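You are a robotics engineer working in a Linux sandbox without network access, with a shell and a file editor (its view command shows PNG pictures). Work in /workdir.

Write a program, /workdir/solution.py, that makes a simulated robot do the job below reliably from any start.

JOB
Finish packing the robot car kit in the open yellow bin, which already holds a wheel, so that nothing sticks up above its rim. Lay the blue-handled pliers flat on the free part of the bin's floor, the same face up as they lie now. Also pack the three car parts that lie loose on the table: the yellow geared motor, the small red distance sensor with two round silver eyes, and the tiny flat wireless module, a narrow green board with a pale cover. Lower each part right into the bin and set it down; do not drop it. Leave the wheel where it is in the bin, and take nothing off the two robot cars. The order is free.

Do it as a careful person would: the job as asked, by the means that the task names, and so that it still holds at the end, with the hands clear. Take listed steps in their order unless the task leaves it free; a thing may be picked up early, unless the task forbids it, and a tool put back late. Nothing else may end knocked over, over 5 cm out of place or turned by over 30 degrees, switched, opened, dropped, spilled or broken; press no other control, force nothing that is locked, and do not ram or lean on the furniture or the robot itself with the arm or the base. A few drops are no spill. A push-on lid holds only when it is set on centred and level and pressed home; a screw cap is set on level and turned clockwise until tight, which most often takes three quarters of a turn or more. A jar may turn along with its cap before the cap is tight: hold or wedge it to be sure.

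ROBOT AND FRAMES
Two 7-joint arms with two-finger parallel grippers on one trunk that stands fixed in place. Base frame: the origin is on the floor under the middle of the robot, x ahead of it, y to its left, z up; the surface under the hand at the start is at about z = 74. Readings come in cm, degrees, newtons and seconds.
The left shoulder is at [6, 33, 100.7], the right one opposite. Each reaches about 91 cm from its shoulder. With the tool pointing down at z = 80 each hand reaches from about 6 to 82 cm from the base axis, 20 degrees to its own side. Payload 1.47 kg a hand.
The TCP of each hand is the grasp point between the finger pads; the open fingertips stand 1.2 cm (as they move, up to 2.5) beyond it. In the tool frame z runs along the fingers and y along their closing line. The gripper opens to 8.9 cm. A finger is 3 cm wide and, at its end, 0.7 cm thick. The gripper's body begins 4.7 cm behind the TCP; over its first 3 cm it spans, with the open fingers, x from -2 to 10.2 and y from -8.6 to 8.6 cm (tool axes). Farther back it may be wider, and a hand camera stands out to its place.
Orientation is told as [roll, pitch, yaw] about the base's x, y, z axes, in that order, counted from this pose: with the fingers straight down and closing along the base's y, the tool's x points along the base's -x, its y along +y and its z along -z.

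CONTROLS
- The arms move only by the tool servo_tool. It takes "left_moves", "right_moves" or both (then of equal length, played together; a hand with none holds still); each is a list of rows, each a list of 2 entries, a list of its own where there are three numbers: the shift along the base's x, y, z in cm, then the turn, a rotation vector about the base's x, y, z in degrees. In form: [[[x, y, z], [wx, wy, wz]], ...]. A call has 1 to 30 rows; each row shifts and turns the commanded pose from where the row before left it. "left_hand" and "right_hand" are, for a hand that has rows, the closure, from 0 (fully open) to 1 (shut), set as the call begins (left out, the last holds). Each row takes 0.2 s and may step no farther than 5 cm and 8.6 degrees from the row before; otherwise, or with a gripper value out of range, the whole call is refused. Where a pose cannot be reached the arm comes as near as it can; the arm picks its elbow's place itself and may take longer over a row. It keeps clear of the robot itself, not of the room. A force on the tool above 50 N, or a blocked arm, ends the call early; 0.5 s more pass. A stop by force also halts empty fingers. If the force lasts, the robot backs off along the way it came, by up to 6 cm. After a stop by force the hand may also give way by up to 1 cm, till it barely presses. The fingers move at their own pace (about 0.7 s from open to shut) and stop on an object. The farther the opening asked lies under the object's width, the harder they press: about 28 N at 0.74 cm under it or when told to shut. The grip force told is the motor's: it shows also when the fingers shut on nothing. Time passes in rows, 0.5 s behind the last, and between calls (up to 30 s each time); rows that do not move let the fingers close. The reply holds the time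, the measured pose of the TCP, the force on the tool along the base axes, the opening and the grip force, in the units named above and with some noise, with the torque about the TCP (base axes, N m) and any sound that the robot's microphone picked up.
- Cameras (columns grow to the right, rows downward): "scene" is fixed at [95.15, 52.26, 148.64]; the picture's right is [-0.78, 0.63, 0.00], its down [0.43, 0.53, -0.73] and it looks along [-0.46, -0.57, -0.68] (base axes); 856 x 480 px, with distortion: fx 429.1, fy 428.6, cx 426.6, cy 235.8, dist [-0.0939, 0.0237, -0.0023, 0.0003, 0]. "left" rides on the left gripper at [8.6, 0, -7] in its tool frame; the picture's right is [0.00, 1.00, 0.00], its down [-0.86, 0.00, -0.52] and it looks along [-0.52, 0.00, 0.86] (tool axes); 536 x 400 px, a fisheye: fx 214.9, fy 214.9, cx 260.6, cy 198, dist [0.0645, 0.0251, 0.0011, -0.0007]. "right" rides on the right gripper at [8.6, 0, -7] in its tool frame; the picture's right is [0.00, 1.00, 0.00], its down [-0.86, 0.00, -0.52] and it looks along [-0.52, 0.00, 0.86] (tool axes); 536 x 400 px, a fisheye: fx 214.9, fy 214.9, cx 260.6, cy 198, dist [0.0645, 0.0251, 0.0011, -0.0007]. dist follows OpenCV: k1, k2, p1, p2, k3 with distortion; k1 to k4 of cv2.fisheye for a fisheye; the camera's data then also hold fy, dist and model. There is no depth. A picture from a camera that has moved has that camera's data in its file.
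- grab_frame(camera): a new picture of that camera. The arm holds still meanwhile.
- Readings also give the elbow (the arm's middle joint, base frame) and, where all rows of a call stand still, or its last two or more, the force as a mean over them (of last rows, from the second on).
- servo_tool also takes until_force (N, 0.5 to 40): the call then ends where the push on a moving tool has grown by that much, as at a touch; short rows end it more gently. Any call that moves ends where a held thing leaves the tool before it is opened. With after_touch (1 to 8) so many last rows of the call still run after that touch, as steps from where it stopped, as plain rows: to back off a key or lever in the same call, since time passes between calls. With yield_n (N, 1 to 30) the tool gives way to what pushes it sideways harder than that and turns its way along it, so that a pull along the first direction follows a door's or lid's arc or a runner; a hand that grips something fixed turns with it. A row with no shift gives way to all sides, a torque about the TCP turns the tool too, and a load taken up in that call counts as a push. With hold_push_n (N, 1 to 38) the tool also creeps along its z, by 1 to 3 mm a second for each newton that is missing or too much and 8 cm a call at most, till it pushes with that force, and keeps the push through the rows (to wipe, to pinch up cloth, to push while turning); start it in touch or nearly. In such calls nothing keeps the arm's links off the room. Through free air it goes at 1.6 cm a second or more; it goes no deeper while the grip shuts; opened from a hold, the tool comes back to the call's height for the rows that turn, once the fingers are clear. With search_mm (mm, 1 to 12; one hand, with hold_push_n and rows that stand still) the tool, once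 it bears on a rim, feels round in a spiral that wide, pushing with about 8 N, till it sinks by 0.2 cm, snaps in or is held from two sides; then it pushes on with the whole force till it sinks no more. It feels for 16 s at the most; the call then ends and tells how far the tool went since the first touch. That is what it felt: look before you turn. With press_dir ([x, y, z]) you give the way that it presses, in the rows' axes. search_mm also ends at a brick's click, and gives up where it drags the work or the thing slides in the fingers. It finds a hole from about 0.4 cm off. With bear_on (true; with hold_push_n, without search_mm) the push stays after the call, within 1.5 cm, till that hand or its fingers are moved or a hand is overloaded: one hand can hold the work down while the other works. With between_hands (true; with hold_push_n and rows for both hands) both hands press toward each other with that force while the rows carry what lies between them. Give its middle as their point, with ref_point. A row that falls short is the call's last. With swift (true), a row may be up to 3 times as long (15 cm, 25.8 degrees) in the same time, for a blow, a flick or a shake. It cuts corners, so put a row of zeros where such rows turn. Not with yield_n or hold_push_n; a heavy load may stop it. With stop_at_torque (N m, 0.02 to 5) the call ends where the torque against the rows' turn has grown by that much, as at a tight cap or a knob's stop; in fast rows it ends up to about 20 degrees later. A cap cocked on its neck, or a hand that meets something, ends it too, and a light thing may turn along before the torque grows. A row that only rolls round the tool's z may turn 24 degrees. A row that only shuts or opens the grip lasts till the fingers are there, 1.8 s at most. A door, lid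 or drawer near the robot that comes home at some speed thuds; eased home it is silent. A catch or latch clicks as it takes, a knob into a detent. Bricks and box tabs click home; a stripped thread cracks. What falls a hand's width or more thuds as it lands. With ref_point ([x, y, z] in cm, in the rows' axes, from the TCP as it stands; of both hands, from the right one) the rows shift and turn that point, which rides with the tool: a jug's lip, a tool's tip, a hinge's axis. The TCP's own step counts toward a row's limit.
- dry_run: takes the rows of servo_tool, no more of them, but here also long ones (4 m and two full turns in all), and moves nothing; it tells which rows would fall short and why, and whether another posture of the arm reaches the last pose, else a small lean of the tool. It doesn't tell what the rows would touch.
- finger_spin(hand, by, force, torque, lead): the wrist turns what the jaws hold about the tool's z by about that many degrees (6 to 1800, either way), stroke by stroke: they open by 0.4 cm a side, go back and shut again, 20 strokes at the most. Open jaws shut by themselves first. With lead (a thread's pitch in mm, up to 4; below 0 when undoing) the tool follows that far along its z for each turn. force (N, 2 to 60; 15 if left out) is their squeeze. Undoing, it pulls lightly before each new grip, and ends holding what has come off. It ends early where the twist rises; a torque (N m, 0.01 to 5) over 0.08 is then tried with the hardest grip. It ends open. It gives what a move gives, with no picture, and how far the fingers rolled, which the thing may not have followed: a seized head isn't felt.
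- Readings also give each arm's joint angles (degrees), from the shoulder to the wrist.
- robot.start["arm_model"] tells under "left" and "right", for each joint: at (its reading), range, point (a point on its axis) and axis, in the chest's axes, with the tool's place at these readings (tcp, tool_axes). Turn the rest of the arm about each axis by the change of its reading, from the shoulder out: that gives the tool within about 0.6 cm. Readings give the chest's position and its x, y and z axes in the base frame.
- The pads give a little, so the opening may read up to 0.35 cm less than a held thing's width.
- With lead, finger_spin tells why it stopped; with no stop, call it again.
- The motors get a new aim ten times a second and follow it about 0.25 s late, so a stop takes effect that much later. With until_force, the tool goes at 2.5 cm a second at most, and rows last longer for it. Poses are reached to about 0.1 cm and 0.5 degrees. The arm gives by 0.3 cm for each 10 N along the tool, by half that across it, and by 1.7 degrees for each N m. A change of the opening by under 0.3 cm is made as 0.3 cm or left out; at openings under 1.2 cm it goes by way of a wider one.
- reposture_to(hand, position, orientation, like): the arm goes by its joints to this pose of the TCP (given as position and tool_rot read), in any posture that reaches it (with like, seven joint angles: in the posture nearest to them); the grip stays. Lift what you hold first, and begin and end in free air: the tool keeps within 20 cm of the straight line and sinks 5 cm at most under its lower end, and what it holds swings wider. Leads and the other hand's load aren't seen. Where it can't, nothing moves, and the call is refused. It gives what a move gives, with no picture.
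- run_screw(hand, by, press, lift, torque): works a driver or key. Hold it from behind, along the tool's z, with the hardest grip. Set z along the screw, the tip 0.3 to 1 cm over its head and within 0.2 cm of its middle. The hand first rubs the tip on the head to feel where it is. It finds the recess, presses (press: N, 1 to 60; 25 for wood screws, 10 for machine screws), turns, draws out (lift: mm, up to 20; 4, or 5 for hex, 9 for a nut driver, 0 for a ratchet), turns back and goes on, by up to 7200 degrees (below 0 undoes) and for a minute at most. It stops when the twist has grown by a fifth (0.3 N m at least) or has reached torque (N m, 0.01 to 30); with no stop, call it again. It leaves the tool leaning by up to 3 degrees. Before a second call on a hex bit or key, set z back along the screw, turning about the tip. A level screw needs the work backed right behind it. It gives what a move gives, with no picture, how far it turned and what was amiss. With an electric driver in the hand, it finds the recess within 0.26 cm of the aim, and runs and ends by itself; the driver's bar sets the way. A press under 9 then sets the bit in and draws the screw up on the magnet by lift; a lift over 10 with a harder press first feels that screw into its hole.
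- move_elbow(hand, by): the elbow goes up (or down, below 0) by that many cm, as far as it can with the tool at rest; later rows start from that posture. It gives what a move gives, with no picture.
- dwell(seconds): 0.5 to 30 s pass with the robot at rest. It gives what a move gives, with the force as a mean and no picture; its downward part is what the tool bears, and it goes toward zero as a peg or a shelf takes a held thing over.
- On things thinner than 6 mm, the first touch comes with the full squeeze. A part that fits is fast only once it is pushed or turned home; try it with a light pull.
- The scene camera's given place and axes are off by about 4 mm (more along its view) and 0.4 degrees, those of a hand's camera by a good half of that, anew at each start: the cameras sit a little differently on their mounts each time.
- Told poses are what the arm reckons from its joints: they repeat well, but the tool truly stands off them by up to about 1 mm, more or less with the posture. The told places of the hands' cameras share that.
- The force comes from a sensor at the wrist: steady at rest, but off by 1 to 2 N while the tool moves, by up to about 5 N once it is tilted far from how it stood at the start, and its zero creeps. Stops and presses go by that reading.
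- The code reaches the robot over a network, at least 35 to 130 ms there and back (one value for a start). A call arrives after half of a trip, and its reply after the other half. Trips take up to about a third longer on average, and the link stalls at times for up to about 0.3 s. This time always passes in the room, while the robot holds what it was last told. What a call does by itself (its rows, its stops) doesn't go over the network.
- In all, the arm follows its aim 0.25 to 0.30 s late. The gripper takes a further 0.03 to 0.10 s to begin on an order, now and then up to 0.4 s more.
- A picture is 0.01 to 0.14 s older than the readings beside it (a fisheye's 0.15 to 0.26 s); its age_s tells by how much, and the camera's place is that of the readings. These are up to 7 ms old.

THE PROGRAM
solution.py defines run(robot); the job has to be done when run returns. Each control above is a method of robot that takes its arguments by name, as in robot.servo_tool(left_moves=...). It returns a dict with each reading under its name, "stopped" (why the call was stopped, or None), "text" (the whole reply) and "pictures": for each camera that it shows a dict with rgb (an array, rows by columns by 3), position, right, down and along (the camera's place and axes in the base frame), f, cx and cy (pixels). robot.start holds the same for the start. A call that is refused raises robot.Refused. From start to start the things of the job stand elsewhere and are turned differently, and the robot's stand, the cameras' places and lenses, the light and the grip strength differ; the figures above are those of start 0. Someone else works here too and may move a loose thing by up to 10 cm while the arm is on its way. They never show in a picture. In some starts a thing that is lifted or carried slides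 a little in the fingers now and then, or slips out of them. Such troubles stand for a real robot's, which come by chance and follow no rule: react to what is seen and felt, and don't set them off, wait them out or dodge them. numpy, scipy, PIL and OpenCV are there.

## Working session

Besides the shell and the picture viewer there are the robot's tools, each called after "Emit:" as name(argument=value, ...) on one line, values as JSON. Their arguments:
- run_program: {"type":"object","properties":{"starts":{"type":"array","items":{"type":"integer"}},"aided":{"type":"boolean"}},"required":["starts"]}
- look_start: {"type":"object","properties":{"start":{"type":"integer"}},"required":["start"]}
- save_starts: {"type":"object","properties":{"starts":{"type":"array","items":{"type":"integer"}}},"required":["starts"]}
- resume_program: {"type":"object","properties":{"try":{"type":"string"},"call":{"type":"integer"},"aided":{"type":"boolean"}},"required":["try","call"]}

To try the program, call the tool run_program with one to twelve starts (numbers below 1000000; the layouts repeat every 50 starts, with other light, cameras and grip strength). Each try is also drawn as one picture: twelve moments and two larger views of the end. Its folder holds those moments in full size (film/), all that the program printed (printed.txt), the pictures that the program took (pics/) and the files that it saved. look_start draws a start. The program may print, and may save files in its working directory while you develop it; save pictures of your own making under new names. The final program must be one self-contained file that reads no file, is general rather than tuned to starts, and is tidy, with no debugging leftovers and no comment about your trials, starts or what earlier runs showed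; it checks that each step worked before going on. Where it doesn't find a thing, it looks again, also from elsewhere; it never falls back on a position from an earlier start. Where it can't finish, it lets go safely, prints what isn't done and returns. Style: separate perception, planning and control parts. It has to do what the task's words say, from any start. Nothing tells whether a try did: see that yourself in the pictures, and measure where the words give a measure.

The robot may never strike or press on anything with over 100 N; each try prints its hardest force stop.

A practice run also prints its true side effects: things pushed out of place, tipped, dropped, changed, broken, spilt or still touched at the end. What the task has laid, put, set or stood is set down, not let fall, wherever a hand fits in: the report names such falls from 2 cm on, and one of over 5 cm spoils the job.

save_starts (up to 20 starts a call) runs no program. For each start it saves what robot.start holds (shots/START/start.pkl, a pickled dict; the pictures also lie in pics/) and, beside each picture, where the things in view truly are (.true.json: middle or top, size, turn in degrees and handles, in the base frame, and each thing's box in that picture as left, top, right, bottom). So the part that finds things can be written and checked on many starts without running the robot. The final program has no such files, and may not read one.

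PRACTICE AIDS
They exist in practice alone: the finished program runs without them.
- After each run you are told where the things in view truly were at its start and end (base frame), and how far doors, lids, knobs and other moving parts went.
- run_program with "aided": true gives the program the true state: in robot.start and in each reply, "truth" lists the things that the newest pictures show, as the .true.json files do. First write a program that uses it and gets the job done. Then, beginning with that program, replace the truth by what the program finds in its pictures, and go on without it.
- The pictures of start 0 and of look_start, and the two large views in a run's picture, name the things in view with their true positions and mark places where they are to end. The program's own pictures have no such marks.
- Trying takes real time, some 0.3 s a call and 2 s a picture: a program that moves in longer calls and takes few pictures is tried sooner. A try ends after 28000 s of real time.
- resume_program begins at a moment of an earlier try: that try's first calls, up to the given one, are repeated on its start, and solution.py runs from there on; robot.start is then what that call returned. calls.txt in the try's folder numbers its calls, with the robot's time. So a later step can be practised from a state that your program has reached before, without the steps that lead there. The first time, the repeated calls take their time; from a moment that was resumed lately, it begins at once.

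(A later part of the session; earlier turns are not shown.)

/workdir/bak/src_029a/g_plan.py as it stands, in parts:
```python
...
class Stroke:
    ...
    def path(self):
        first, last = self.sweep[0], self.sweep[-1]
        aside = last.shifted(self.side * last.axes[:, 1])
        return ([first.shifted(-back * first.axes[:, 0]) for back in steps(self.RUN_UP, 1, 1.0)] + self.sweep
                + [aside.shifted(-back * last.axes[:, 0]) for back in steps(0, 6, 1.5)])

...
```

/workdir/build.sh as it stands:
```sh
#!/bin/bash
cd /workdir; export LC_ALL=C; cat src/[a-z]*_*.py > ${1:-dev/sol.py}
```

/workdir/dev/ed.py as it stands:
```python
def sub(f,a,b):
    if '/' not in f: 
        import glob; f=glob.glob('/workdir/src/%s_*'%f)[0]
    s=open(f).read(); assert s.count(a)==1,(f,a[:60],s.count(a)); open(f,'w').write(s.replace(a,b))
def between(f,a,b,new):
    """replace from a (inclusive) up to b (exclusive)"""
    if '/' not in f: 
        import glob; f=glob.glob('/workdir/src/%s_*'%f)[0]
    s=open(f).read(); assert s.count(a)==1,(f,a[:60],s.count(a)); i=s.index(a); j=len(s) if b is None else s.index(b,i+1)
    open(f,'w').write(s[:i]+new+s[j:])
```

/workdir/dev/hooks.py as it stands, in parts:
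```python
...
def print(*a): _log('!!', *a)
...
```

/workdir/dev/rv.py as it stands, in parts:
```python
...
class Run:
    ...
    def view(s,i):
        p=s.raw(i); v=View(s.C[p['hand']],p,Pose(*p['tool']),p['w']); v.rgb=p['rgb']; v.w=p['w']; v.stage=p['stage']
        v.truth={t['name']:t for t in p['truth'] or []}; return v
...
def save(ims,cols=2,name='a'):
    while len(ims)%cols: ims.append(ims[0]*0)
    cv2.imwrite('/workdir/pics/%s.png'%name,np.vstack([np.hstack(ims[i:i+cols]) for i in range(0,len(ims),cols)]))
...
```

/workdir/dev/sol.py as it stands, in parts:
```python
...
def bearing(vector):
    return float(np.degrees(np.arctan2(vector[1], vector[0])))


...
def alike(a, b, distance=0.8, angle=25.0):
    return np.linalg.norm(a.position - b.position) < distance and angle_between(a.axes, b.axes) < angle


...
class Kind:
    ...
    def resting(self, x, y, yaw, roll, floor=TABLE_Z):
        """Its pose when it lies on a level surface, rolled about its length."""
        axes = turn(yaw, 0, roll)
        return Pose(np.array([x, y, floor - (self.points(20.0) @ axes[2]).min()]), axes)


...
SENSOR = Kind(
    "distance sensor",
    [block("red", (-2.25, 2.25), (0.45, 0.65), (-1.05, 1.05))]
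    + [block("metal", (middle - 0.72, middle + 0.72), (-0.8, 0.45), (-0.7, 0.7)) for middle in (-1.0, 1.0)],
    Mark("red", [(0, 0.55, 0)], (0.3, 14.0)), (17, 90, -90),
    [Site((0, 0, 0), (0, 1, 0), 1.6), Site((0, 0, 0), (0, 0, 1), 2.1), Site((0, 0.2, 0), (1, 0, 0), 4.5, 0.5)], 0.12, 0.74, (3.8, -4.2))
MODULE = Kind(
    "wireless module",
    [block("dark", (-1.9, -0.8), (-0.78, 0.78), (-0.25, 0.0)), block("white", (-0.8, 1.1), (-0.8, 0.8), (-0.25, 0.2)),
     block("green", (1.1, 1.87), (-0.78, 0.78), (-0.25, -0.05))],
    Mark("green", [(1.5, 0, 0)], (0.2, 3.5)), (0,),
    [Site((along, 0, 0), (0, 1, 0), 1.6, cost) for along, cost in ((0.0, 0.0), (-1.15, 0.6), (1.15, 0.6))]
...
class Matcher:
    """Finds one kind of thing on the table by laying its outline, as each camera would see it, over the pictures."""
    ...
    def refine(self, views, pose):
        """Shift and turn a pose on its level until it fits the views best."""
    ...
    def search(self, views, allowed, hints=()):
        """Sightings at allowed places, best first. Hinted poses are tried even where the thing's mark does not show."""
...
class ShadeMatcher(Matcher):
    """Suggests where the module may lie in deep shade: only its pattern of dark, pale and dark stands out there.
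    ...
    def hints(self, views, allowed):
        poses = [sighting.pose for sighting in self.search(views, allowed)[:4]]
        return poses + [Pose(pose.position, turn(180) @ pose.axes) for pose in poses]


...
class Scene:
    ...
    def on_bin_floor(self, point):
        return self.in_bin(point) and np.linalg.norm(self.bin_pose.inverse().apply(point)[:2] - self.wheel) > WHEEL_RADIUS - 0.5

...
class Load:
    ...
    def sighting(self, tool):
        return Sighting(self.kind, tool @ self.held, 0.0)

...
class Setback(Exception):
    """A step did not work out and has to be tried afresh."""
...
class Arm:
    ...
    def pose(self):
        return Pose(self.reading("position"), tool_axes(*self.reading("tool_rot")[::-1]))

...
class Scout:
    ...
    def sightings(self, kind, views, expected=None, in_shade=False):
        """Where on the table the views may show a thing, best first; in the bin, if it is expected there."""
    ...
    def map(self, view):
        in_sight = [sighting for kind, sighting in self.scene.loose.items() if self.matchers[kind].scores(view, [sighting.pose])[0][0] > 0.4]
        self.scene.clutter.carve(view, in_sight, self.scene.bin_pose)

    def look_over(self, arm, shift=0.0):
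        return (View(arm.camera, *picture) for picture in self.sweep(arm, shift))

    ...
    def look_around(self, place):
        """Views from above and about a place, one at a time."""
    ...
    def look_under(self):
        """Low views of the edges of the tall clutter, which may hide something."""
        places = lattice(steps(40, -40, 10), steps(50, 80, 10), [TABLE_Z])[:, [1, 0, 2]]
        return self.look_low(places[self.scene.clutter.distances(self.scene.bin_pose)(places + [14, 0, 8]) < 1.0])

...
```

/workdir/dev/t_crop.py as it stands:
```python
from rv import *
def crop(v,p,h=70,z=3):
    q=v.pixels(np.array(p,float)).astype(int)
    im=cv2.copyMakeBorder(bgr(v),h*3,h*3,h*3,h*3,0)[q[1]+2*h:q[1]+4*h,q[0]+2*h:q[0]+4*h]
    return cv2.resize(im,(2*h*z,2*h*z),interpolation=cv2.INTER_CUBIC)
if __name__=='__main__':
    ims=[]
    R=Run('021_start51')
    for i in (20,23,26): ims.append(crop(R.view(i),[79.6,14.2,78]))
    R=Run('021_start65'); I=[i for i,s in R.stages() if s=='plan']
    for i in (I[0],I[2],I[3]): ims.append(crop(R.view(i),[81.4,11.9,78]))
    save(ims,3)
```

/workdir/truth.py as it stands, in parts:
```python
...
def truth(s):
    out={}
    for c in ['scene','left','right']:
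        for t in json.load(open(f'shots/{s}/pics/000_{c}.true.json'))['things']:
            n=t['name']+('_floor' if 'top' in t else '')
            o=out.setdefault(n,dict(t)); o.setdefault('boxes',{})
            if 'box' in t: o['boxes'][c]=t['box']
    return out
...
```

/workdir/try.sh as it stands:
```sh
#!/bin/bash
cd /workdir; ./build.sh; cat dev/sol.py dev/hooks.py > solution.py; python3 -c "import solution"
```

Emit:
run_program(starts=[115,116,101], aided=true)

```text
start 115: the program ran to its end; ended at 621 s after 267 calls; force stops 0; side effects: none; picture: runs/032_start115/film.png
truly, at the start (base frame, cm): pliers middle [52.2, 9.1, 74.8], turned -49.0 degrees; parts bin top [31.0, 15.0, 74.4], turned 0.0 degrees; wireless module middle [81.4, 11.9, 74.3], turned 153.0 degrees; parts bin middle [31.0, 15.0, 80.2], turned 0.0 degrees; geared motor middle [29.4, -20.4, 75.1], turned -42.0 degrees; distance sensor middle [62.3, -4.3, 74.9], turned 109.0 degrees; spare wheel middle [34.4, 20.5, 75.6], turned -90.0 degrees; empty tape core middle [48.5, -10.5, 74.9], turned -90.0 degrees; tester plunger middle [52.5, -17.3, 75.9], slid to -0.0 (shut 0.0, open 0.8); marker pen middle [48.0, 31.0, 74.9], turned -70.0 degrees; insulating tape middle [54.0, -4.0, 74.9], turned -90.0 degrees; battery tester middle [52.5, -21.5, 75.3], turned -90.0 degrees; rechargeable battery middle [50.5, -34.6, 75.1], turned 0.0 degrees; jumper wire middle [77.1, -7.5, 86.1]; cross screwdriver middle [47.5, 48.0, 75.5], turned -78.0 degrees
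truly, at the end (base frame, cm): pliers middle [27.2, 13.6, 75.2], turned -85.0 degrees; parts bin top [31.1, 15.2, 74.4], turned 0.0 degrees; wireless module middle [34.3, 7.1, 74.7], turned 157.0 degrees; parts bin middle [31.1, 15.2, 80.2], turned 0.0 degrees; geared motor middle [34.1, 14.1, 75.5], turned 132.0 degrees; distance sensor middle [32.5, 8.9, 75.5], turned 88.0 degrees; sponge middle [38.5, -59.0, 75.6]; cross screwdriver middle [47.5, 48.0, 75.5], turned -78.0 degrees; alkaline battery middle [50.5, -45.4, 75.1], turned 0.0 degrees; rechargeable battery middle [50.5, -40.0, 75.1], turned 0.0 degrees; alkaline battery middle [51.1, -42.7, 75.1], turned 0.0 degrees; blue battery tray middle [50.5, -40.0, 75.1], turned -90.0 degrees; rechargeable battery middle [51.1, -37.3, 75.1], turned 0.0 degrees; spare wheel middle [34.5, 20.7, 75.6], turned -90.0 degrees; rechargeable battery middle [50.5, -34.6, 75.1], turned 0.0 degrees; marker pen middle [48.0, 31.0, 74.9], turned -70.0 degrees
truly, parts that move: tester plunger slides from 0 (shut) to 8 (open) mm: -0 at the start, -0 to -0 on the way, -0 at the end; test wheel turns from 0 (shut) to 360 (open) degrees: -0 at the start, -0 to -0 on the way, -0 at the end; voltage dial turns from 0 (shut) to 270 (open) degrees: 0 at the start, 0 to 0 on the way, 0 at the end; supply switch turns from -12 (shut) to 12 (open) degrees: -12 at the start, -12 to -12 on the way, -12 at the end; station switch turns from -12 (shut) to 12 (open) degrees: -12 at the start, -12 to -12 on the way, -12 at the end; temperature dial turns from 0 (shut) to 270 (open) degrees: 0 at the start, 0 to 0 on the way, 0 at the end; run button slides from 0 (shut) to 2 (open) mm: -0 at the start, -0 to -0 on the way, -0 at the end;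 upload button slides from 0 (shut) to 1 (open) mm: -0 at the start, -0 to -0 on the way, -0 at the end

start 116: the program ran to its end; ended at 509 s after 224 calls; force stops 0; side effects: none; picture: runs/032_start116/film.png
truly, at the start (base frame, cm): pliers middle [66.1, 10.3, 74.8], turned -95.0 degrees; parts bin top [41.0, 5.0, 74.4], turned 0.0 degrees; wireless module middle [74.7, -2.2, 74.3], turned -111.0 degrees; parts bin middle [41.0, 5.0, 80.2], turned 0.0 degrees; geared motor middle [36.8, -13.2, 75.1], turned 4.0 degrees; distance sensor middle [78.5, 3.7, 74.9], turned 88.0 degrees; spare wheel middle [44.4, 10.5, 75.6], turned -90.0 degrees; marker pen middle [58.0, 21.0, 74.9], turned -70.0 degrees; cross screwdriver middle [57.5, 38.0, 75.5], turned -78.0 degrees; empty tape core middle [58.5, -20.5, 74.9], turned -90.0 degrees
truly, at the end (base frame, cm): pliers middle [37.4, 3.5, 75.2], turned -85.0 degrees; parts bin top [41.0, 5.1, 74.4], turned 0.0 degrees; wireless module middle [44.6, -2.8, 74.7], turned -173.0 degrees; parts bin middle [41.0, 5.1, 80.2], turned 0.0 degrees; geared motor middle [44.1, 3.4, 75.5], turned -146.0 degrees; distance sensor middle [42.8, -1.5, 75.5], turned 55.0 degrees
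truly, parts that move: kitchen scale tare button slides from 0 (shut) to 2 (open) mm: -0 at the start, -0 to -0 on the way, -0 at the end; tester plunger slides from 0 (shut) to 8 (open) mm: -0 at the start, -0 to -0 on the way, -0 at the end; test wheel turns from 0 (shut) to 360 (open) degrees: -0 at the start, -0 to -0 on the way, -0 at the end; drive wheel turns from 0 (shut) to 360 (open) degrees: -0 at the start, -0 to -0 on the way, -0 at the end; upload button slides from 0 (shut) to 1 (open) mm: -0 at the start, -0 to -0 on the way, -0 at the end; caster fork turns from 0 (shut) to 360 (open) degrees: -0.3 at the start, -0.3 to -0.3 on the way, -0.3 at the end; caster wheel turns from 0 (shut) to 360 (open) degrees: 2.8 at the start, 2.8 to 2.8 on the way, 2.8 at the end

start 101: the program ran to its end; ended at 539 s after 236 calls; force stops 0; side effects: none; picture: runs/032_start101/film.png
truly, at the start (base frame, cm): pliers middle [55.8, 16.2, 74.8], turned 180.0 degrees; parts bin top [31.0, 15.0, 74.4], turned 0.0 degrees; wireless module middle [79.6, 14.2, 74.3], turned 12.0 degrees; parts bin middle [31.0, 15.0, 80.2], turned 0.0 degrees; geared motor middle [37.5, -11.6, 75.1], turned 157.0 degrees; distance sensor middle [61.4, 0.4, 74.9], turned 161.0 degrees; spare wheel middle [34.4, 20.5, 75.6], turned -90.0 degrees; marker pen middle [48.0, 31.0, 74.9], turned -70.0 degrees; cross screwdriver middle [47.5, 48.0, 75.5], turned -78.0 degrees; empty tape core middle [48.5, -10.5, 74.9], turned -90.0 degrees
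truly, at the end (base frame, cm): pliers middle [27.3, 13.4, 75.2], turned -86.0 degrees; parts bin top [31.0, 15.0, 74.4], turned 0.0 degrees; wireless module middle [34.0, 7.2, 74.7], turned -173.0 degrees; parts bin middle [31.0, 15.0, 80.2], turned 0.0 degrees; geared motor middle [34.2, 14.4, 75.5], turned 90.0 degrees; distance sensor middle [33.5, 10.6, 75.3], turned -3.0 degrees; sponge middle [38.5, -59.0, 75.6]; cross screwdriver middle [47.5, 48.0, 75.5], turned -78.0 degrees; alkaline battery middle [50.5, -45.4, 75.1], turned 0.0 degrees; rechargeable battery middle [50.5, -40.0, 75.1], turned 0.0 degrees; alkaline battery middle [51.1, -42.7, 75.1], turned 0.0 degrees; blue battery tray middle [50.5, -40.0, 75.1], turned -90.0 degrees; rechargeable battery middle [51.1, -37.3, 75.1], turned 0.0 degrees; spare wheel middle [34.4, 20.5, 75.6], turned -90.0 degrees; rechargeable battery middle [50.5, -34.6, 75.1], turned 0.0 degrees; marker pen middle [48.0, 31.0, 74.9], turned -70.0 degrees
truly, parts that move: tester plunger slides from 0 (shut) to 8 (open) mm: -0 at the start, -0 to -0 on the way, -0 at the end; test wheel turns from 0 (shut) to 360 (open) degrees: -0 at the start, -0 to -0 on the way, -0 at the end; voltage dial turns from 0 (shut) to 270 (open) degrees: 0 at the start, 0 to 0 on the way, 0 at the end; supply switch turns from -12 (shut) to 12 (open) degrees: -12 at the start, -12 to -12 on the way, -12 at the end; station switch turns from -12 (shut) to 12 (open) degrees: -12 at the start, -12 to -12 on the way, -12 at the end; temperature dial turns from 0 (shut) to 270 (open) degrees: 0 at the start, 0 to 0 on the way, 0 at the end; run button slides from 0 (shut) to 2 (open) mm: -0 at the start, -0 to -0 on the way, -0 at the end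; caster fork turns from 0 (shut) to 360 (open) degrees: 0 at the start, -0.3 to 0 on the way, -0.3 at the end
```

```bash
cd /workdir; cat > dev/l.sh <<'E'
#!/bin/bash
/workdir/dev/lg.sh $1 | grep -v "^  \(gear\|dist\) . w[0-9.]* s[-0-9]* t[-0-9]* l[-0-9]* st[0-9.]*$" | cut -c1-330
E
chmod +x dev/l.sh; dev/l.sh 032
```

```text
== 032_start101 [539|236]
  dist r w1.6 s0 t10 l0 st0.35 c#23:0.87 !! RAKE tilt -12 course 30 side -1 len 15 swing 60 to [65.3 18.4] !! car moved 0.0/0.0 low0.26 search #26-28 0.87 [67.01 18.52]
  wire l w1.6 s0 t20 l0 st0.86 c#29:0.89 low-0.17 ok:True search #32-34 0.92 [53.59 16.34]
  plie l w1.44 s0 t10 l0 st0.08 c#35:0.93 low-0.09 ok:True
  gear r w1.83 s0 t0 l0 st0.00 c#38:0.80 low0.02 ok:True
  dist r w1.6 s0 t0 l0 st0.26 c#41:0.77 low-0.13 ok:True !! Everything is packed.
== 032_start115 [621|267]
  dist r w1.6 s0 t0 l0 st0.37 c#21:0.92 !! RAKE tilt 40 course 20 side -1 len 15 swing 60 to [67.9 18. ] !! car moved 0.0/0.0 low-0.06 search #24-26 0.82 [70.35 21.92]
  wire l w1.6 s0 t30 l0 st2.32 c#33:0.87 low-0.16 ok:True search #36-38 0.92 [52.43  9.56]
  plie l w1.44 s0 t10 l0 st0.08 c#39:0.94 low-0.09 ok:True
  gear r w1.83 s0 t0 l0 st0.00 c#42:0.82 <the fingers closed to 0.0 cm in pinch @203> search #43-45 0.76 [ 27.1  -29.06]
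  gear r w1.83 s0 t20 l10 st1.11 c#46:0.88 low-0.18 ok:True
  dist r w1.6 s0 t10 l0 st0.44 c#49:0.79 low-0.25 ok:True !! Everything is packed.
== 032_start116 [509|224]
  wire r w1.6 s0 t10 l0 st0.68 c#18:0.91 low-0.15 ok:True
  plie l w1.44 s0 t10 l0 st0.08 c#21:0.92 low-0.10 ok:True
  gear r w1.83 s0 t10 l-10 st0.65 c#24:0.80 low-0.06 ok:True
  dist l w4.5 s0 t-20 l0 st0.82 FETCH c#33:0.88 low-0.01 search #34-42 0.76 [65.55  5.65]
  dist l w2.1 s0 t0 l0 st0.00 c#43:0.64 HELD(#44 w 1.55 err [ 0.41  0.52 -0.31] 180 tilt 21/110) low-0.12 ok:True !! Everything is packed.
```

```bash
cd /workdir/dev; python - <<'E'
from rv import *
from t_crop import crop
R=Run('032_start116'); M=Matcher(SENSOR); ims=[]
for i in (34,35,36,38,41,43):
    v=R.view(i); t=v.truth['distance sensor']; c=np.array(t['centre']); ims.append(crop(v,c,25,4))
    f=M.search([v],lambda p:np.linalg.norm(p-c)<6)
    print(i,t['centre'],t['yaw'],t['tilt'],[(round(s.score,2),round(bearing(s.pose.axes[:,0])),round(np.degrees(np.arctan2(s.pose.axes[2,1],s.pose.axes[2,2])))) for s in f[:3]], '%.2f'%M.refine([v],SENSOR.resting(*c[:2],t['yaw']+3,17)).score)
save(ims,6)
E
```

```text
34 [65.9, 5.1, 74.9] 84.0 17 [(0.77, 87, 17), (0.6, 76, 90), (0.6, 162, -90)] 0.77
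35 [65.9, 5.1, 74.9] 84.0 17 [] 0.60
36 [65.9, 5.1, 74.9] 84.0 17 [] 0.68
38 [65.9, 5.1, 74.9] 84.0 17 [] 0.75
41 [65.9, 5.1, 74.9] 84.0 17 [(0.74, -93, 17), (0.58, -171, -90), (0.57, -92, 90)] 0.71
43 [65.9, 5.1, 74.9] 84.0 17 [(0.79, 88, 17), (0.65, 91, 90), (0.59, -3, -90)] 0.79
```

View /workdir/pics/a.png

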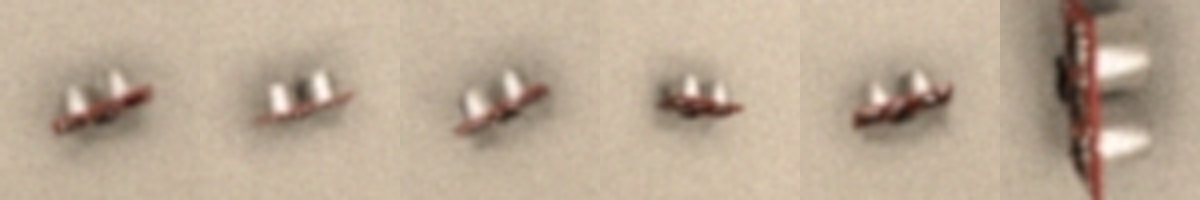

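```bash
cd /workdir; python - <<'E'
import sys,re; sys.path.insert(0,'dev')
from ed import *
between('h','''    def sightings(self, kind, views, expected''','''    def map(self, view):''','''    def sightings(self, kind, views, expected=None, in_shade=False):
        """Where on the table the views may show a thing, best first; in the bin, if it is expected there."""
        in_bin = expected and self.scene.in_bin(expected.position)
        matcher = (self.bin_matchers if in_bin else self.matchers)[kind]

        def allowed(place):
            if in_bin:
                return self.scene.on_bin_floor(place)
            return not self.scene.in_bin(place) and (not expected or np.linalg.norm(place - expected.position) < 16)

        if expected:
            x, y, yaw = *expected.position[:2], bearing(expected.axes[:, 0])
            return matcher.search(views, allowed, [kind.resting(x, y, yaw, roll, matcher.LEVEL) for roll in kind.rolls])
        return matcher.search(views, allowed, ShadeMatcher().hints(views, allowed) if in_shade and kind is MODULE else [])

    def note(self, sightings, least):
        """Enter the best of the sightings in the scene if it scores high enough; tells whether it did."""
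        if not sightings or sightings[0].score < least:
            return False
        self.scene.loose[sightings[0].kind] = sightings[0]
        return True

    def recognise(self, kind, views, expected):
        """Enter a thing if the views show it about where it is expected or, beyond doubt, a little way off."""
        def near(sighting):
            return alike(sighting.pose, expected, 3.0, 181.0)

        found = [sighting for sighting in self.sightings(kind, views, expected) if near(sighting) or sighting.score >= kind.sure]
        found.sort(key=lambda sighting: -sighting.score - 0.1 * near(sighting) - 0.06 * alike(sighting.pose, expected))
        return self.note(found, self.SEEN)

''')
between('h','''        views = []
        rounds = [itertools''','''        views += self.look_under()''','''        views = list(itertools.islice(self.look_around(last.pose.position), 3)) if last else []
        if views and self.recognise(kind, views, last.pose):
            return
        for arm in sorted(self.team.arms.values(), key=lambda arm: arm is not self.team.active):
            views += self.look_over(arm)
            if self.note(self.sightings(kind, views), kind.sure):
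                return
''')
between('h','''        scene, hints = self.scene, []
        if kind in scene.packed:''','''        if not found or found[0].score < self.SEEN_IN_BIN''','''        scene = self.scene
        found = self.sightings(kind, views, scene.bin_pose @ scene.packed[kind] if kind in scene.packed else scene.bin_pose)
''')
between('h','''        found = self.scout.sightings(kind, [view], expected)''','''        self.scout.map(view)''','''        if not self.scout.recognise(kind, [view], expected) or not alike(self.scene.loose[kind].pose, expected, 1.5, 15.0):
            raise Setback("it does not lie as it did")
''')
E
./try.sh; cp -r src bak/src_033
```

```text
(no output)
```

Emit:
run_program(starts=[20,21,22,23,24,25,26,27], aided=false)

```text
start 20: the program ran to its end; ended at 343 s after 143 calls; force stops 0; side effects: none; picture: runs/033_start20/film.png
truly, at the start (base frame, cm): pliers middle [71.1, 10.5, 74.8], turned 176.0 degrees; parts bin top [51.0, 15.0, 74.4], turned 0.0 degrees; wireless module middle [81.8, 17.3, 74.3], turned 174.0 degrees; parts bin middle [51.0, 15.0, 80.2], turned 0.0 degrees; geared motor middle [65.5, 4.7, 75.1], turned 78.0 degrees; distance sensor middle [80.6, -11.3, 74.9], turned 29.0 degrees
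truly, at the end (base frame, cm): pliers middle [49.0, 13.4, 75.2], turned 83.0 degrees; parts bin top [51.0, 15.0, 74.4], turned 0.0 degrees; wireless module middle [54.2, 7.0, 74.7], turned -164.0 degrees; parts bin middle [51.0, 15.0, 80.2], turned 0.0 degrees; geared motor middle [54.1, 14.3, 75.5], turned 90.0 degrees; distance sensor middle [54.4, 10.3, 75.3], turned -5.0 degrees
truly, parts that move: tester plunger slides from 0 (shut) to 8 (open) mm: -0 at the start, -0 to -0 on the way, -0 at the end; test wheel turns from 0 (shut) to 360 (open) degrees: -0 at the start, -0 to -0 on the way, -0 at the end; voltage dial turns from 0 (shut) to 270 (open) degrees: 0 at the start, 0 to 0 on the way, 0 at the end; drive wheel turns from 0 (shut) to 360 (open) degrees: -0 at the start, -0 to -0 on the way, -0 at the end

start 21: the program ran to its end; ended at 582 s after 250 calls; force stops 0; side effects: none; picture: runs/033_start21/film.png
truly, at the start (base frame, cm): pliers middle [55.5, 16.7, 74.8], turned 21.0 degrees; parts bin top [31.0, 15.0, 74.4], turned 0.0 degrees; wireless module middle [81.7, 10.1, 74.3], turned 23.0 degrees; parts bin middle [31.0, 15.0, 80.2], turned 0.0 degrees; geared motor middle [36.7, -29.0, 75.1], turned -165.0 degrees; distance sensor middle [61.9, -0.8, 74.9], turned 144.0 degrees; spare wheel middle [34.4, 20.5, 75.6], turned -90.0 degrees; empty tape core middle [48.5, -10.5, 74.9], turned -90.0 degrees; tester plunger middle [52.5, -17.3, 75.9], slid to -0.0 (shut 0.0, open 0.8); marker pen middle [48.0, 31.0, 74.9], turned -70.0 degrees
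truly, at the end (base frame, cm): pliers middle [27.3, 13.1, 75.2], turned -85.0 degrees; parts bin top [31.0, 15.0, 74.4], turned 0.0 degrees; wireless module middle [33.1, 8.5, 74.7], turned 61.0 degrees; parts bin middle [31.0, 15.0, 80.2], turned 0.0 degrees; geared motor middle [34.0, 14.7, 75.5], turned -92.0 degrees; distance sensor middle [33.9, 10.5, 75.5], turned -4.0 degrees; sponge middle [38.5, -59.0, 75.6]; cross screwdriver middle [47.5, 48.0, 75.5], turned -78.0 degrees; alkaline battery middle [50.5, -45.4, 75.1], turned 0.0 degrees; rechargeable battery middle [50.5, -40.0, 75.1], turned 0.0 degrees; alkaline battery middle [51.1, -42.7, 75.1], turned 0.0 degrees; blue battery tray middle [50.5, -40.0, 75.1], turned -90.0 degrees; rechargeable battery middle [51.1, -37.3, 75.1], turned 0.0 degrees; spare wheel middle [34.4, 20.5, 75.6], turned -90.0 degrees; rechargeable battery middle [50.5, -34.6, 75.1], turned 0.0 degrees; marker pen middle [48.0, 31.0, 74.9], turned -70.0 degrees
truly, parts that move: tester plunger slides from 0 (shut) to 8 (open) mm: -0 at the start, -0 to -0 on the way, -0 at the end; test wheel turns from 0 (shut) to 360 (open) degrees: -0 at the start, -0 to -0 on the way, -0 at the end; voltage dial turns from 0 (shut) to 270 (open) degrees: 0 at the start, 0 to 0 on the way, 0 at the end; supply switch turns from -12 (shut) to 12 (open) degrees: -12 at the start, -12 to -12 on the way, -12 at the end; station switch turns from -12 (shut) to 12 (open) degrees: -12 at the start, -12 to -12 on the way, -12 at the end; temperature dial turns from 0 (shut) to 270 (open) degrees: 0 at the start, 0 to 0 on the way, 0 at the end; run button slides from 0 (shut) to 2 (open) mm: -0 at the start, -0 to -0 on the way, -0 at the end;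 drive wheel turns from 0 (shut) to 360 (open) degrees: -0 at the start, -0 to -0 on the way, -0 at the end

start 22: the program ran to its end; ended at 396 s after 160 calls; force stops 0; side effects: none; picture: runs/033_start22/film.png
truly, at the start (base frame, cm): pliers middle [58.8, 7.7, 74.8], turned -78.0 degrees; parts bin top [46.0, 10.0, 74.4], turned 0.0 degrees; wireless module middle [84.8, 17.6, 74.3], turned -50.0 degrees; parts bin middle [46.0, 10.0, 80.2], turned 0.0 degrees; geared motor middle [46.8, -16.3, 75.1], turned -152.0 degrees; distance sensor middle [77.8, 4.5, 74.9], turned -18.0 degrees; spare wheel middle [49.4, 15.5, 75.6], turned -90.0 degrees
truly, at the end (base frame, cm): pliers middle [42.4, 8.6, 75.2], turned -85.0 degrees; parts bin top [46.0, 10.0, 74.4], turned 0.0 degrees; wireless module middle [49.8, 1.6, 74.7], turned -27.0 degrees; parts bin middle [46.0, 10.0, 80.2], turned 0.0 degrees; geared motor middle [49.3, 9.1, 75.5], turned 138.0 degrees; distance sensor middle [49.8, 3.3, 75.5], turned -17.0 degrees; kitchen scale tare button middle [42.4, 68.5, 75.9], slid to -0.0 (shut 0.0, open 0.2)
truly, parts that move: kitchen scale tare button slides from 0 (shut) to 2 (open) mm: -0 at the start, -0 to -0 on the way, -0 at the end; tester plunger slides from 0 (shut) to 8 (open) mm: -0 at the start, -0 to -0 on the way, -0 at the end; test wheel turns from 0 (shut) to 360 (open) degrees: -0 at the start, -0 to -0 on the way, -0 at the end; voltage dial turns from 0 (shut) to 270 (open) degrees: 0 at the start, 0 to 0 on the way, 0 at the end; supply switch turns from -12 (shut) to 12 (open) degrees: -12 at the start, -12 to -12 on the way, -12 at the end; upload button slides from 0 (shut) to 1 (open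) mm: -0 at the start, -0 to -0 on the way, -0 at the end; drive wheel turns from 0 (shut) to 360 (open) degrees: -0 at the start, -0 to -0 on the way, -0 at the end

start 23: the program ran to its end; ended at 423 s after 179 calls; force stops 0; side effects: none; picture: runs/033_start23/film.png
truly, at the start (base frame, cm): pliers middle [65.1, 1.7, 74.8], turned 19.0 degrees; parts bin top [46.0, 10.0, 74.4], turned 0.0 degrees; wireless module middle [77.8, -0.3, 74.3], turned -149.0 degrees; parts bin middle [46.0, 10.0, 80.2], turned 0.0 degrees; geared motor middle [41.0, -34.4, 75.1], turned -64.0 degrees; distance sensor middle [81.4, 11.7, 74.9], turned 28.0 degrees; spare wheel middle [49.4, 15.5, 75.6], turned -90.0 degrees
truly, at the end (base frame, cm): pliers middle [44.0, 8.2, 75.2], turned 84.0 degrees; parts bin top [46.0, 10.0, 74.4], turned 0.0 degrees; wireless module middle [48.4, 2.0, 74.7], turned 153.0 degrees; parts bin middle [46.0, 10.0, 80.2], turned 0.0 degrees; geared motor middle [49.3, 9.1, 75.5], turned 90.0 degrees; distance sensor middle [48.6, 5.4, 75.3], turned -55.0 degrees; kitchen scale tare button middle [42.4, 68.5, 75.9], slid to -0.0 (shut 0.0, open 0.2)
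truly, parts that move: kitchen scale tare button slides from 0 (shut) to 2 (open) mm: -0 at the start, -0 to -0 on the way, -0 at the end; tester plunger slides from 0 (shut) to 8 (open) mm: -0 at the start, -0 to -0 on the way, -0 at the end; test wheel turns from 0 (shut) to 360 (open) degrees: -0 at the start, -0 to -0 on the way, -0 at the end; voltage dial turns from 0 (shut) to 270 (open) degrees: 0 at the start, 0 to 0 on the way, 0 at the end; supply switch turns from -12 (shut) to 12 (open) degrees: -12 at the start, -12 to -12 on the way, -12 at the end; drive wheel turns from 0 (shut) to 360 (open) degrees: -0 at the start, -0 to -0 on the way, -0 at the end; caster fork turns from 0 (shut) to 360 (open) degrees: 0 at the start, 0 to 0 on the way, 0 at the end; caster wheel turns from 0 (shut) to 360 (open) degrees: -0 at the start, -0 to -0 on the way, -0 at the end

start 24: the program ran to its end; ended at 463 s after 186 calls; force stops 0; side effects: none; picture: runs/033_start24/film.png
truly, at the start (base frame, cm): pliers middle [55.1, 9.9, 74.8], turned 100.0 degrees; parts bin top [31.0, 15.0, 74.4], turned 0.0 degrees; wireless module middle [79.8, 7.4, 74.3], turned -176.0 degrees; parts bin middle [31.0, 15.0, 80.2], turned 0.0 degrees; geared motor middle [26.8, -21.8, 75.1], turned -86.0 degrees; distance sensor middle [61.8, 7.7, 74.9], turned -94.0 degrees; spare wheel middle [34.4, 20.5, 75.6], turned -90.0 degrees; empty tape core middle [48.5, -10.5, 74.9], turned -90.0 degrees; marker pen middle [48.0, 31.0, 74.9], turned -70.0 degrees; tester plunger middle [52.5, -17.3, 75.9], slid to -0.0 (shut 0.0, open 0.8); insulating tape middle [54.0, -4.0, 74.9], turned -90.0 degrees; battery tester middle [52.5, -21.5, 75.3],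 turned -90.0 degrees; cross screwdriver middle [47.5, 48.0, 75.5], turned -78.0 degrees; jumper wire middle [77.1, -7.5, 86.1]; rechargeable battery middle [50.5, -34.6, 75.1], turned 0.0 degrees
truly, at the end (base frame, cm): pliers middle [27.1, 13.2, 75.2], turned -85.0 degrees; parts bin top [31.0, 15.0, 74.4], turned 0.0 degrees; wireless module middle [33.5, 6.8, 74.7], turned 145.0 degrees; parts bin middle [31.0, 15.0, 80.2], turned 0.0 degrees; geared motor middle [34.4, 12.2, 75.5], turned 147.0 degrees; distance sensor middle [32.5, 7.2, 75.6], turned -132.0 degrees; sponge middle [38.5, -59.0, 75.6]; cross screwdriver middle [47.5, 48.0, 75.5], turned -78.0 degrees; alkaline battery middle [50.5, -45.4, 75.1], turned 0.0 degrees; rechargeable battery middle [50.5, -40.0, 75.1], turned 0.0 degrees; alkaline battery middle [51.1, -42.7, 75.1], turned 0.0 degrees; blue battery tray middle [50.5, -40.0, 75.1], turned -90.0 degrees; rechargeable battery middle [51.1, -37.3, 75.1], turned 0.0 degrees; spare wheel middle [34.4, 20.5, 75.6], turned -90.0 degrees; rechargeable battery middle [50.5, -34.6, 75.1], turned 0.0 degrees; marker pen middle [48.0, 31.0, 74.9], turned -70.0 degrees
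truly, parts that move: tester plunger slides from 0 (shut) to 8 (open) mm: -0 at the start, -0 to -0 on the way, -0 at the end; test wheel turns from 0 (shut) to 360 (open) degrees: -0 at the start, -0 to -0 on the way, -0 at the end; voltage dial turns from 0 (shut) to 270 (open) degrees: 0 at the start, 0 to 0 on the way, 0 at the end; supply switch turns from -12 (shut) to 12 (open) degrees: -12 at the start, -12 to -12 on the way, -12 at the end; station switch turns from -12 (shut) to 12 (open) degrees: -12 at the start, -12 to -12 on the way, -12 at the end; temperature dial turns from 0 (shut) to 270 (open) degrees: 0 at the start, 0 to 0 on the way, 0 at the end; drive wheel turns from 0 (shut) to 360 (open) degrees: -0 at the start, -0 to -0 on the way, -0 at the end; caster fork turns from 0 (shut) to 360 (open) degrees: -0.3 at the start, -0.3 to 0 on the way, 0 at the end

start 25: the program ran to its end; ended at 561 s after 222 calls; force stops 0; side effects: none; picture: runs/033_start25/film.png
truly, at the start (base frame, cm): pliers middle [65.6, -4.2, 74.8], turned 0.0 degrees; parts bin top [46.0, 5.0, 74.4], turned 0.0 degrees; wireless module middle [80.4, 5.2, 74.3], turned -150.0 degrees; parts bin middle [46.0, 5.0, 80.2], turned 0.0 degrees; geared motor middle [38.0, -18.3, 75.1], turned 62.0 degrees; distance sensor middle [78.1, 14.0, 74.9], turned -40.0 degrees; spare wheel middle [49.4, 10.5, 75.6], turned -90.0 degrees
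truly, at the end (base frame, cm): pliers middle [42.4, 3.4, 75.2], turned -84.0 degrees; parts bin top [46.0, 5.0, 74.4], turned 0.0 degrees; wireless module middle [49.6, -3.3, 74.7], turned 158.0 degrees; parts bin middle [46.0, 5.0, 80.2], turned 0.0 degrees; geared motor middle [49.3, 4.4, 75.5], turned 90.0 degrees; distance sensor middle [49.3, 0.7, 75.3], turned -5.0 degrees; kitchen scale tare button middle [42.4, 63.5, 75.9], slid to -0.0 (shut 0.0, open 0.2)
truly, parts that move: kitchen scale tare button slides from 0 (shut) to 2 (open) mm: -0 at the start, -0 to -0 on the way, -0 at the end; tester plunger slides from 0 (shut) to 8 (open) mm: -0 at the start, -0 to -0 on the way, -0 at the end; test wheel turns from 0 (shut) to 360 (open) degrees: -0 at the start, -0 to -0 on the way, -0 at the end; drive wheel turns from 0 (shut) to 360 (open) degrees: -0 at the start, -0 to -0 on the way, -0 at the end; upload button slides from 0 (shut) to 1 (open) mm: -0 at the start, -0 to -0 on the way, -0 at the end

start 26: the program ran to its end; ended at 765 s after 317 calls; force stops 0; side effects: none; picture: runs/033_start26/film.png
truly, at the start (base frame, cm): pliers middle [65.2, 1.8, 74.8], turned -86.0 degrees; parts bin top [51.0, 5.0, 74.4], turned 0.0 degrees; wireless module middle [83.7, -3.9, 74.3], turned -76.0 degrees; parts bin middle [51.0, 5.0, 80.2], turned 0.0 degrees; geared motor middle [42.0, -11.9, 75.1], turned -90.0 degrees; distance sensor middle [88.0, 5.0, 74.9], turned 75.0 degrees; spare wheel middle [54.4, 10.5, 75.6], turned -90.0 degrees
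truly, at the end (base frame, cm): pliers middle [47.1, 3.4, 75.2], turned -85.0 degrees; parts bin top [51.0, 5.0, 74.4], turned 0.0 degrees; wireless module middle [53.3, -1.5, 74.7], turned -118.0 degrees; parts bin middle [51.0, 5.0, 80.2], turned 0.0 degrees; geared motor middle [54.5, 4.2, 75.5], turned 132.0 degrees; distance sensor middle [54.7, -4.4, 75.4], turned -20.0 degrees
truly, parts that move: kitchen scale tare button slides from 0 (shut) to 2 (open) mm: -0 at the start, -0 to -0 on the way, -0 at the end; tester plunger slides from 0 (shut) to 8 (open) mm: -0 at the start, -0 to -0 on the way, -0 at the end; test wheel turns from 0 (shut) to 360 (open) degrees: -0 at the start, -0 to -0 on the way, -0 at the end; drive wheel turns from 0 (shut) to 360 (open) degrees: -0 at the start, -0 to -0 on the way, -0 at the end; upload button slides from 0 (shut) to 1 (open) mm: -0 at the start, -0 to -0 on the way, -0 at the end

start 27: the program ran to its end; ended at 331 s after 141 calls; force stops 0; side effects: none; picture: runs/033_start27/film.png
truly, at the start (base frame, cm): pliers middle [67.2, 12.1, 74.8], turned 1.0 degrees; parts bin top [46.0, 15.0, 74.4], turned 0.0 degrees; wireless module middle [84.7, 16.5, 74.3], turned -179.0 degrees; parts bin middle [46.0, 15.0, 80.2], turned 0.0 degrees; geared motor middle [52.3, -6.3, 75.1], turned 78.0 degrees; distance sensor middle [80.3, 10.7, 74.9], turned 176.0 degrees; spare wheel middle [49.4, 20.5, 75.6], turned -90.0 degrees; empty tape core middle [63.5, -10.5, 74.9], turned -90.0 degrees; tester plunger middle [67.5, -17.3, 75.9], slid to -0.0 (shut 0.0, open 0.8)
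truly, at the end (base frame, cm): pliers middle [42.3, 13.3, 75.2], turned -85.0 degrees; parts bin top [46.0, 15.0, 74.4], turned 0.0 degrees; wireless module middle [48.9, 7.3, 74.7], turned 165.0 degrees; parts bin middle [46.0, 15.0, 80.2], turned 0.0 degrees; geared motor middle [49.2, 14.4, 75.5], turned -121.0 degrees; distance sensor middle [49.2, 10.0, 75.3], turned 149.0 degrees
truly, parts that move: tester plunger slides from 0 (shut) to 8 (open) mm: -0 at the start, -0 to -0 on the way, -0 at the end; test wheel turns from 0 (shut) to 360 (open) degrees: -0 at the start, -0 to -0 on the way, -0 at the end; voltage dial turns from 0 (shut) to 270 (open) degrees: 0 at the start, 0 to 0 on the way, 0 at the end; supply switch turns from -12 (shut) to 12 (open) degrees: -12 at the start, -12 to -12 on the way, -12 at the end; drive wheel turns from 0 (shut) to 360 (open) degrees: -0 at the start, -0 to -0 on the way, -0 at the end; upload button slides from 0 (shut) to 1 (open) mm: -0 at the start, -0 to -0 on the way, -0 at the end
```

```bash
cd /workdir; dev/l.sh 033
```

```text
== 033_start20 [343|143]
  wire l w1.6 s0 t20 l0 st0.32 c#12:0.89 low-0.17 ok:True
  plie l w1.44 s0 t0 l0 st0.00 c#15:0.93 low-0.03 ok:True
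  gear l w1.83 s0 t-10 l0 st0.27 c#18:0.79 low-0.05 ok:True
  dist r w1.6 s0 t20 l0 st0.52 c#21:0.86 low-0.26 ok:True !! Everything is packed.
== 033_start21 [582|250]
  dist r w1.6 s0 t10 l0 st0.42 c#21:0.90 !! RAKE tilt 22 course 10 side -1 len 15 swing 60 to [70.4 19.4] !! car moved 0.0/0.0 low-0.06 search #24-26 0.79 [71.54 20.31]
  wire l w3.8 s10 t40 l0 st3.21 c#33:0.85 low-0.13 ok:True search #36-38 0.91 [56.96 17.27]
  plie l w1.44 s0 t10 l0 st0.08 c#39:0.90 low-0.05 ok:True
  gear r w1.83 s0 t0 l0 st0.00 c#42:0.82 low0.18 ok:True
  dist r w1.6 s0 t10 l0 st0.33 c#45:0.80 low-0.21 ok:True !! Everything is packed.
== 033_start22 [396|160]
  wire l w1.6 s15 t30 l0 st2.83 c#18:0.86 low0.00 ok:True
  plie l w1.44 s0 t10 l0 st0.72 c#21:0.88 low-0.12 ok:True
  gear r w1.83 s0 t20 l0 st0.32 c#24:0.88 low-0.06 ok:True
  dist l w1.6 s0 t20 l0 st0.32 c#27:0.73 low-0.16 ok:True !! Everything is packed.
== 033_start23 [422|179]
  wire r w1.6 s0 t20 l0 st0.92 c#12:0.90 <the fingers closed to 0.0 cm in pinch @48> search #13-15 0.82 [85.84  0.3 ]
  wire r w1.6 s0 t48 l0 st2.44 c#21:0.84 low-0.10 ok:True
  plie r w1.44 s0 t10 l0 st0.18 c#24:0.92 low-0.07 ok:True
  gear r w1.83 s0 t0 l0 st0.00 c#27:0.83 low0.04 ok:True
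  dist l w1.6 s0 t30 l10 st1.09 c#30:0.88 low-0.27 ok:True !! Everything is packed.
== 033_start24 [463|186]
  wire l w1.6 s15 t55 l0 st6.10 c#22:0.77 low-0.30 ok:True
  plie l w1.44 s0 t10 l0 st0.08 c#25:0.92 low-0.09 ok:True
  gear r w1.83 s0 t-20 l0 st0.82 c#28:0.81 low0.14 ok:True
  dist r w1.6 s0 t0 l0 st0.00 L1.1 c#31:0.83 low-0.49 ok:True !! Everything is packed.
== 033_start25 [561|222]
  wire l w1.6 s0 t30 l0 st1.32 c#24:0.87 low-0.07 ok:True
  plie l w1.44 s0 t10 l0 st0.23 c#27:0.93 low-0.06 ok:True
  gear r w1.83 s0 t20 l-20 st2.11 <it does not lie as it did in close_in @149>
  gear r w1.83 s0 t0 l20 st1.46 c#43:0.71 !! tight lift 0.53 intr 12.1 low0.11 ok:True
  dist l w1.6 s0 t10 l-10 st0.41 c#46:0.84 low0.05 ok:True !! Everything is packed.
== 033_start26 [765|317]
  gear r w1.83 s0 t-10 l-20 st1.73 c#29:0.92 !! RAKE tilt 22 course 10 side -1 len 9 swing 40 to [81.2 11. ] !! car moved 0.0/0.0 <reposture_to was refused: it found no way there; nothing mov in carry @130> ok:False search #36-38 0.78 [84.8  11.79]
  wire r w3.8 s0 t40 l0 st2.08 c#45:0.84 low-0.20 ok:True search #48-53 0.91 [72.69 -3.29]
  plie r w1.44 s0 t10 l0 st0.08 c#54:0.93 low-0.06 ok:True
  gear r w1.83 s0 t20 l10 st2.14 c#63:0.83 low-0.21 ok:True
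  dist l w1.6 s0 t30 l10 st1.05 c#66:0.87 low-0.29 ok:True !! Everything is packed.
== 033_start27 [331|141]
  wire l w1.6 s0 t30 l0 st1.13 c#12:0.86 low-0.10 ok:True
  plie l w1.44 s0 t10 l0 st0.08 c#15:0.93 low-0.10 ok:True
  gear l w1.83 s0 t20 l0 st0.32 c#18:0.84 low0.16 ok:True
  dist l w1.6 s0 t20 l0 st0.32 c#21:0.83 low-0.29 ok:True !! Everything is packed.
```

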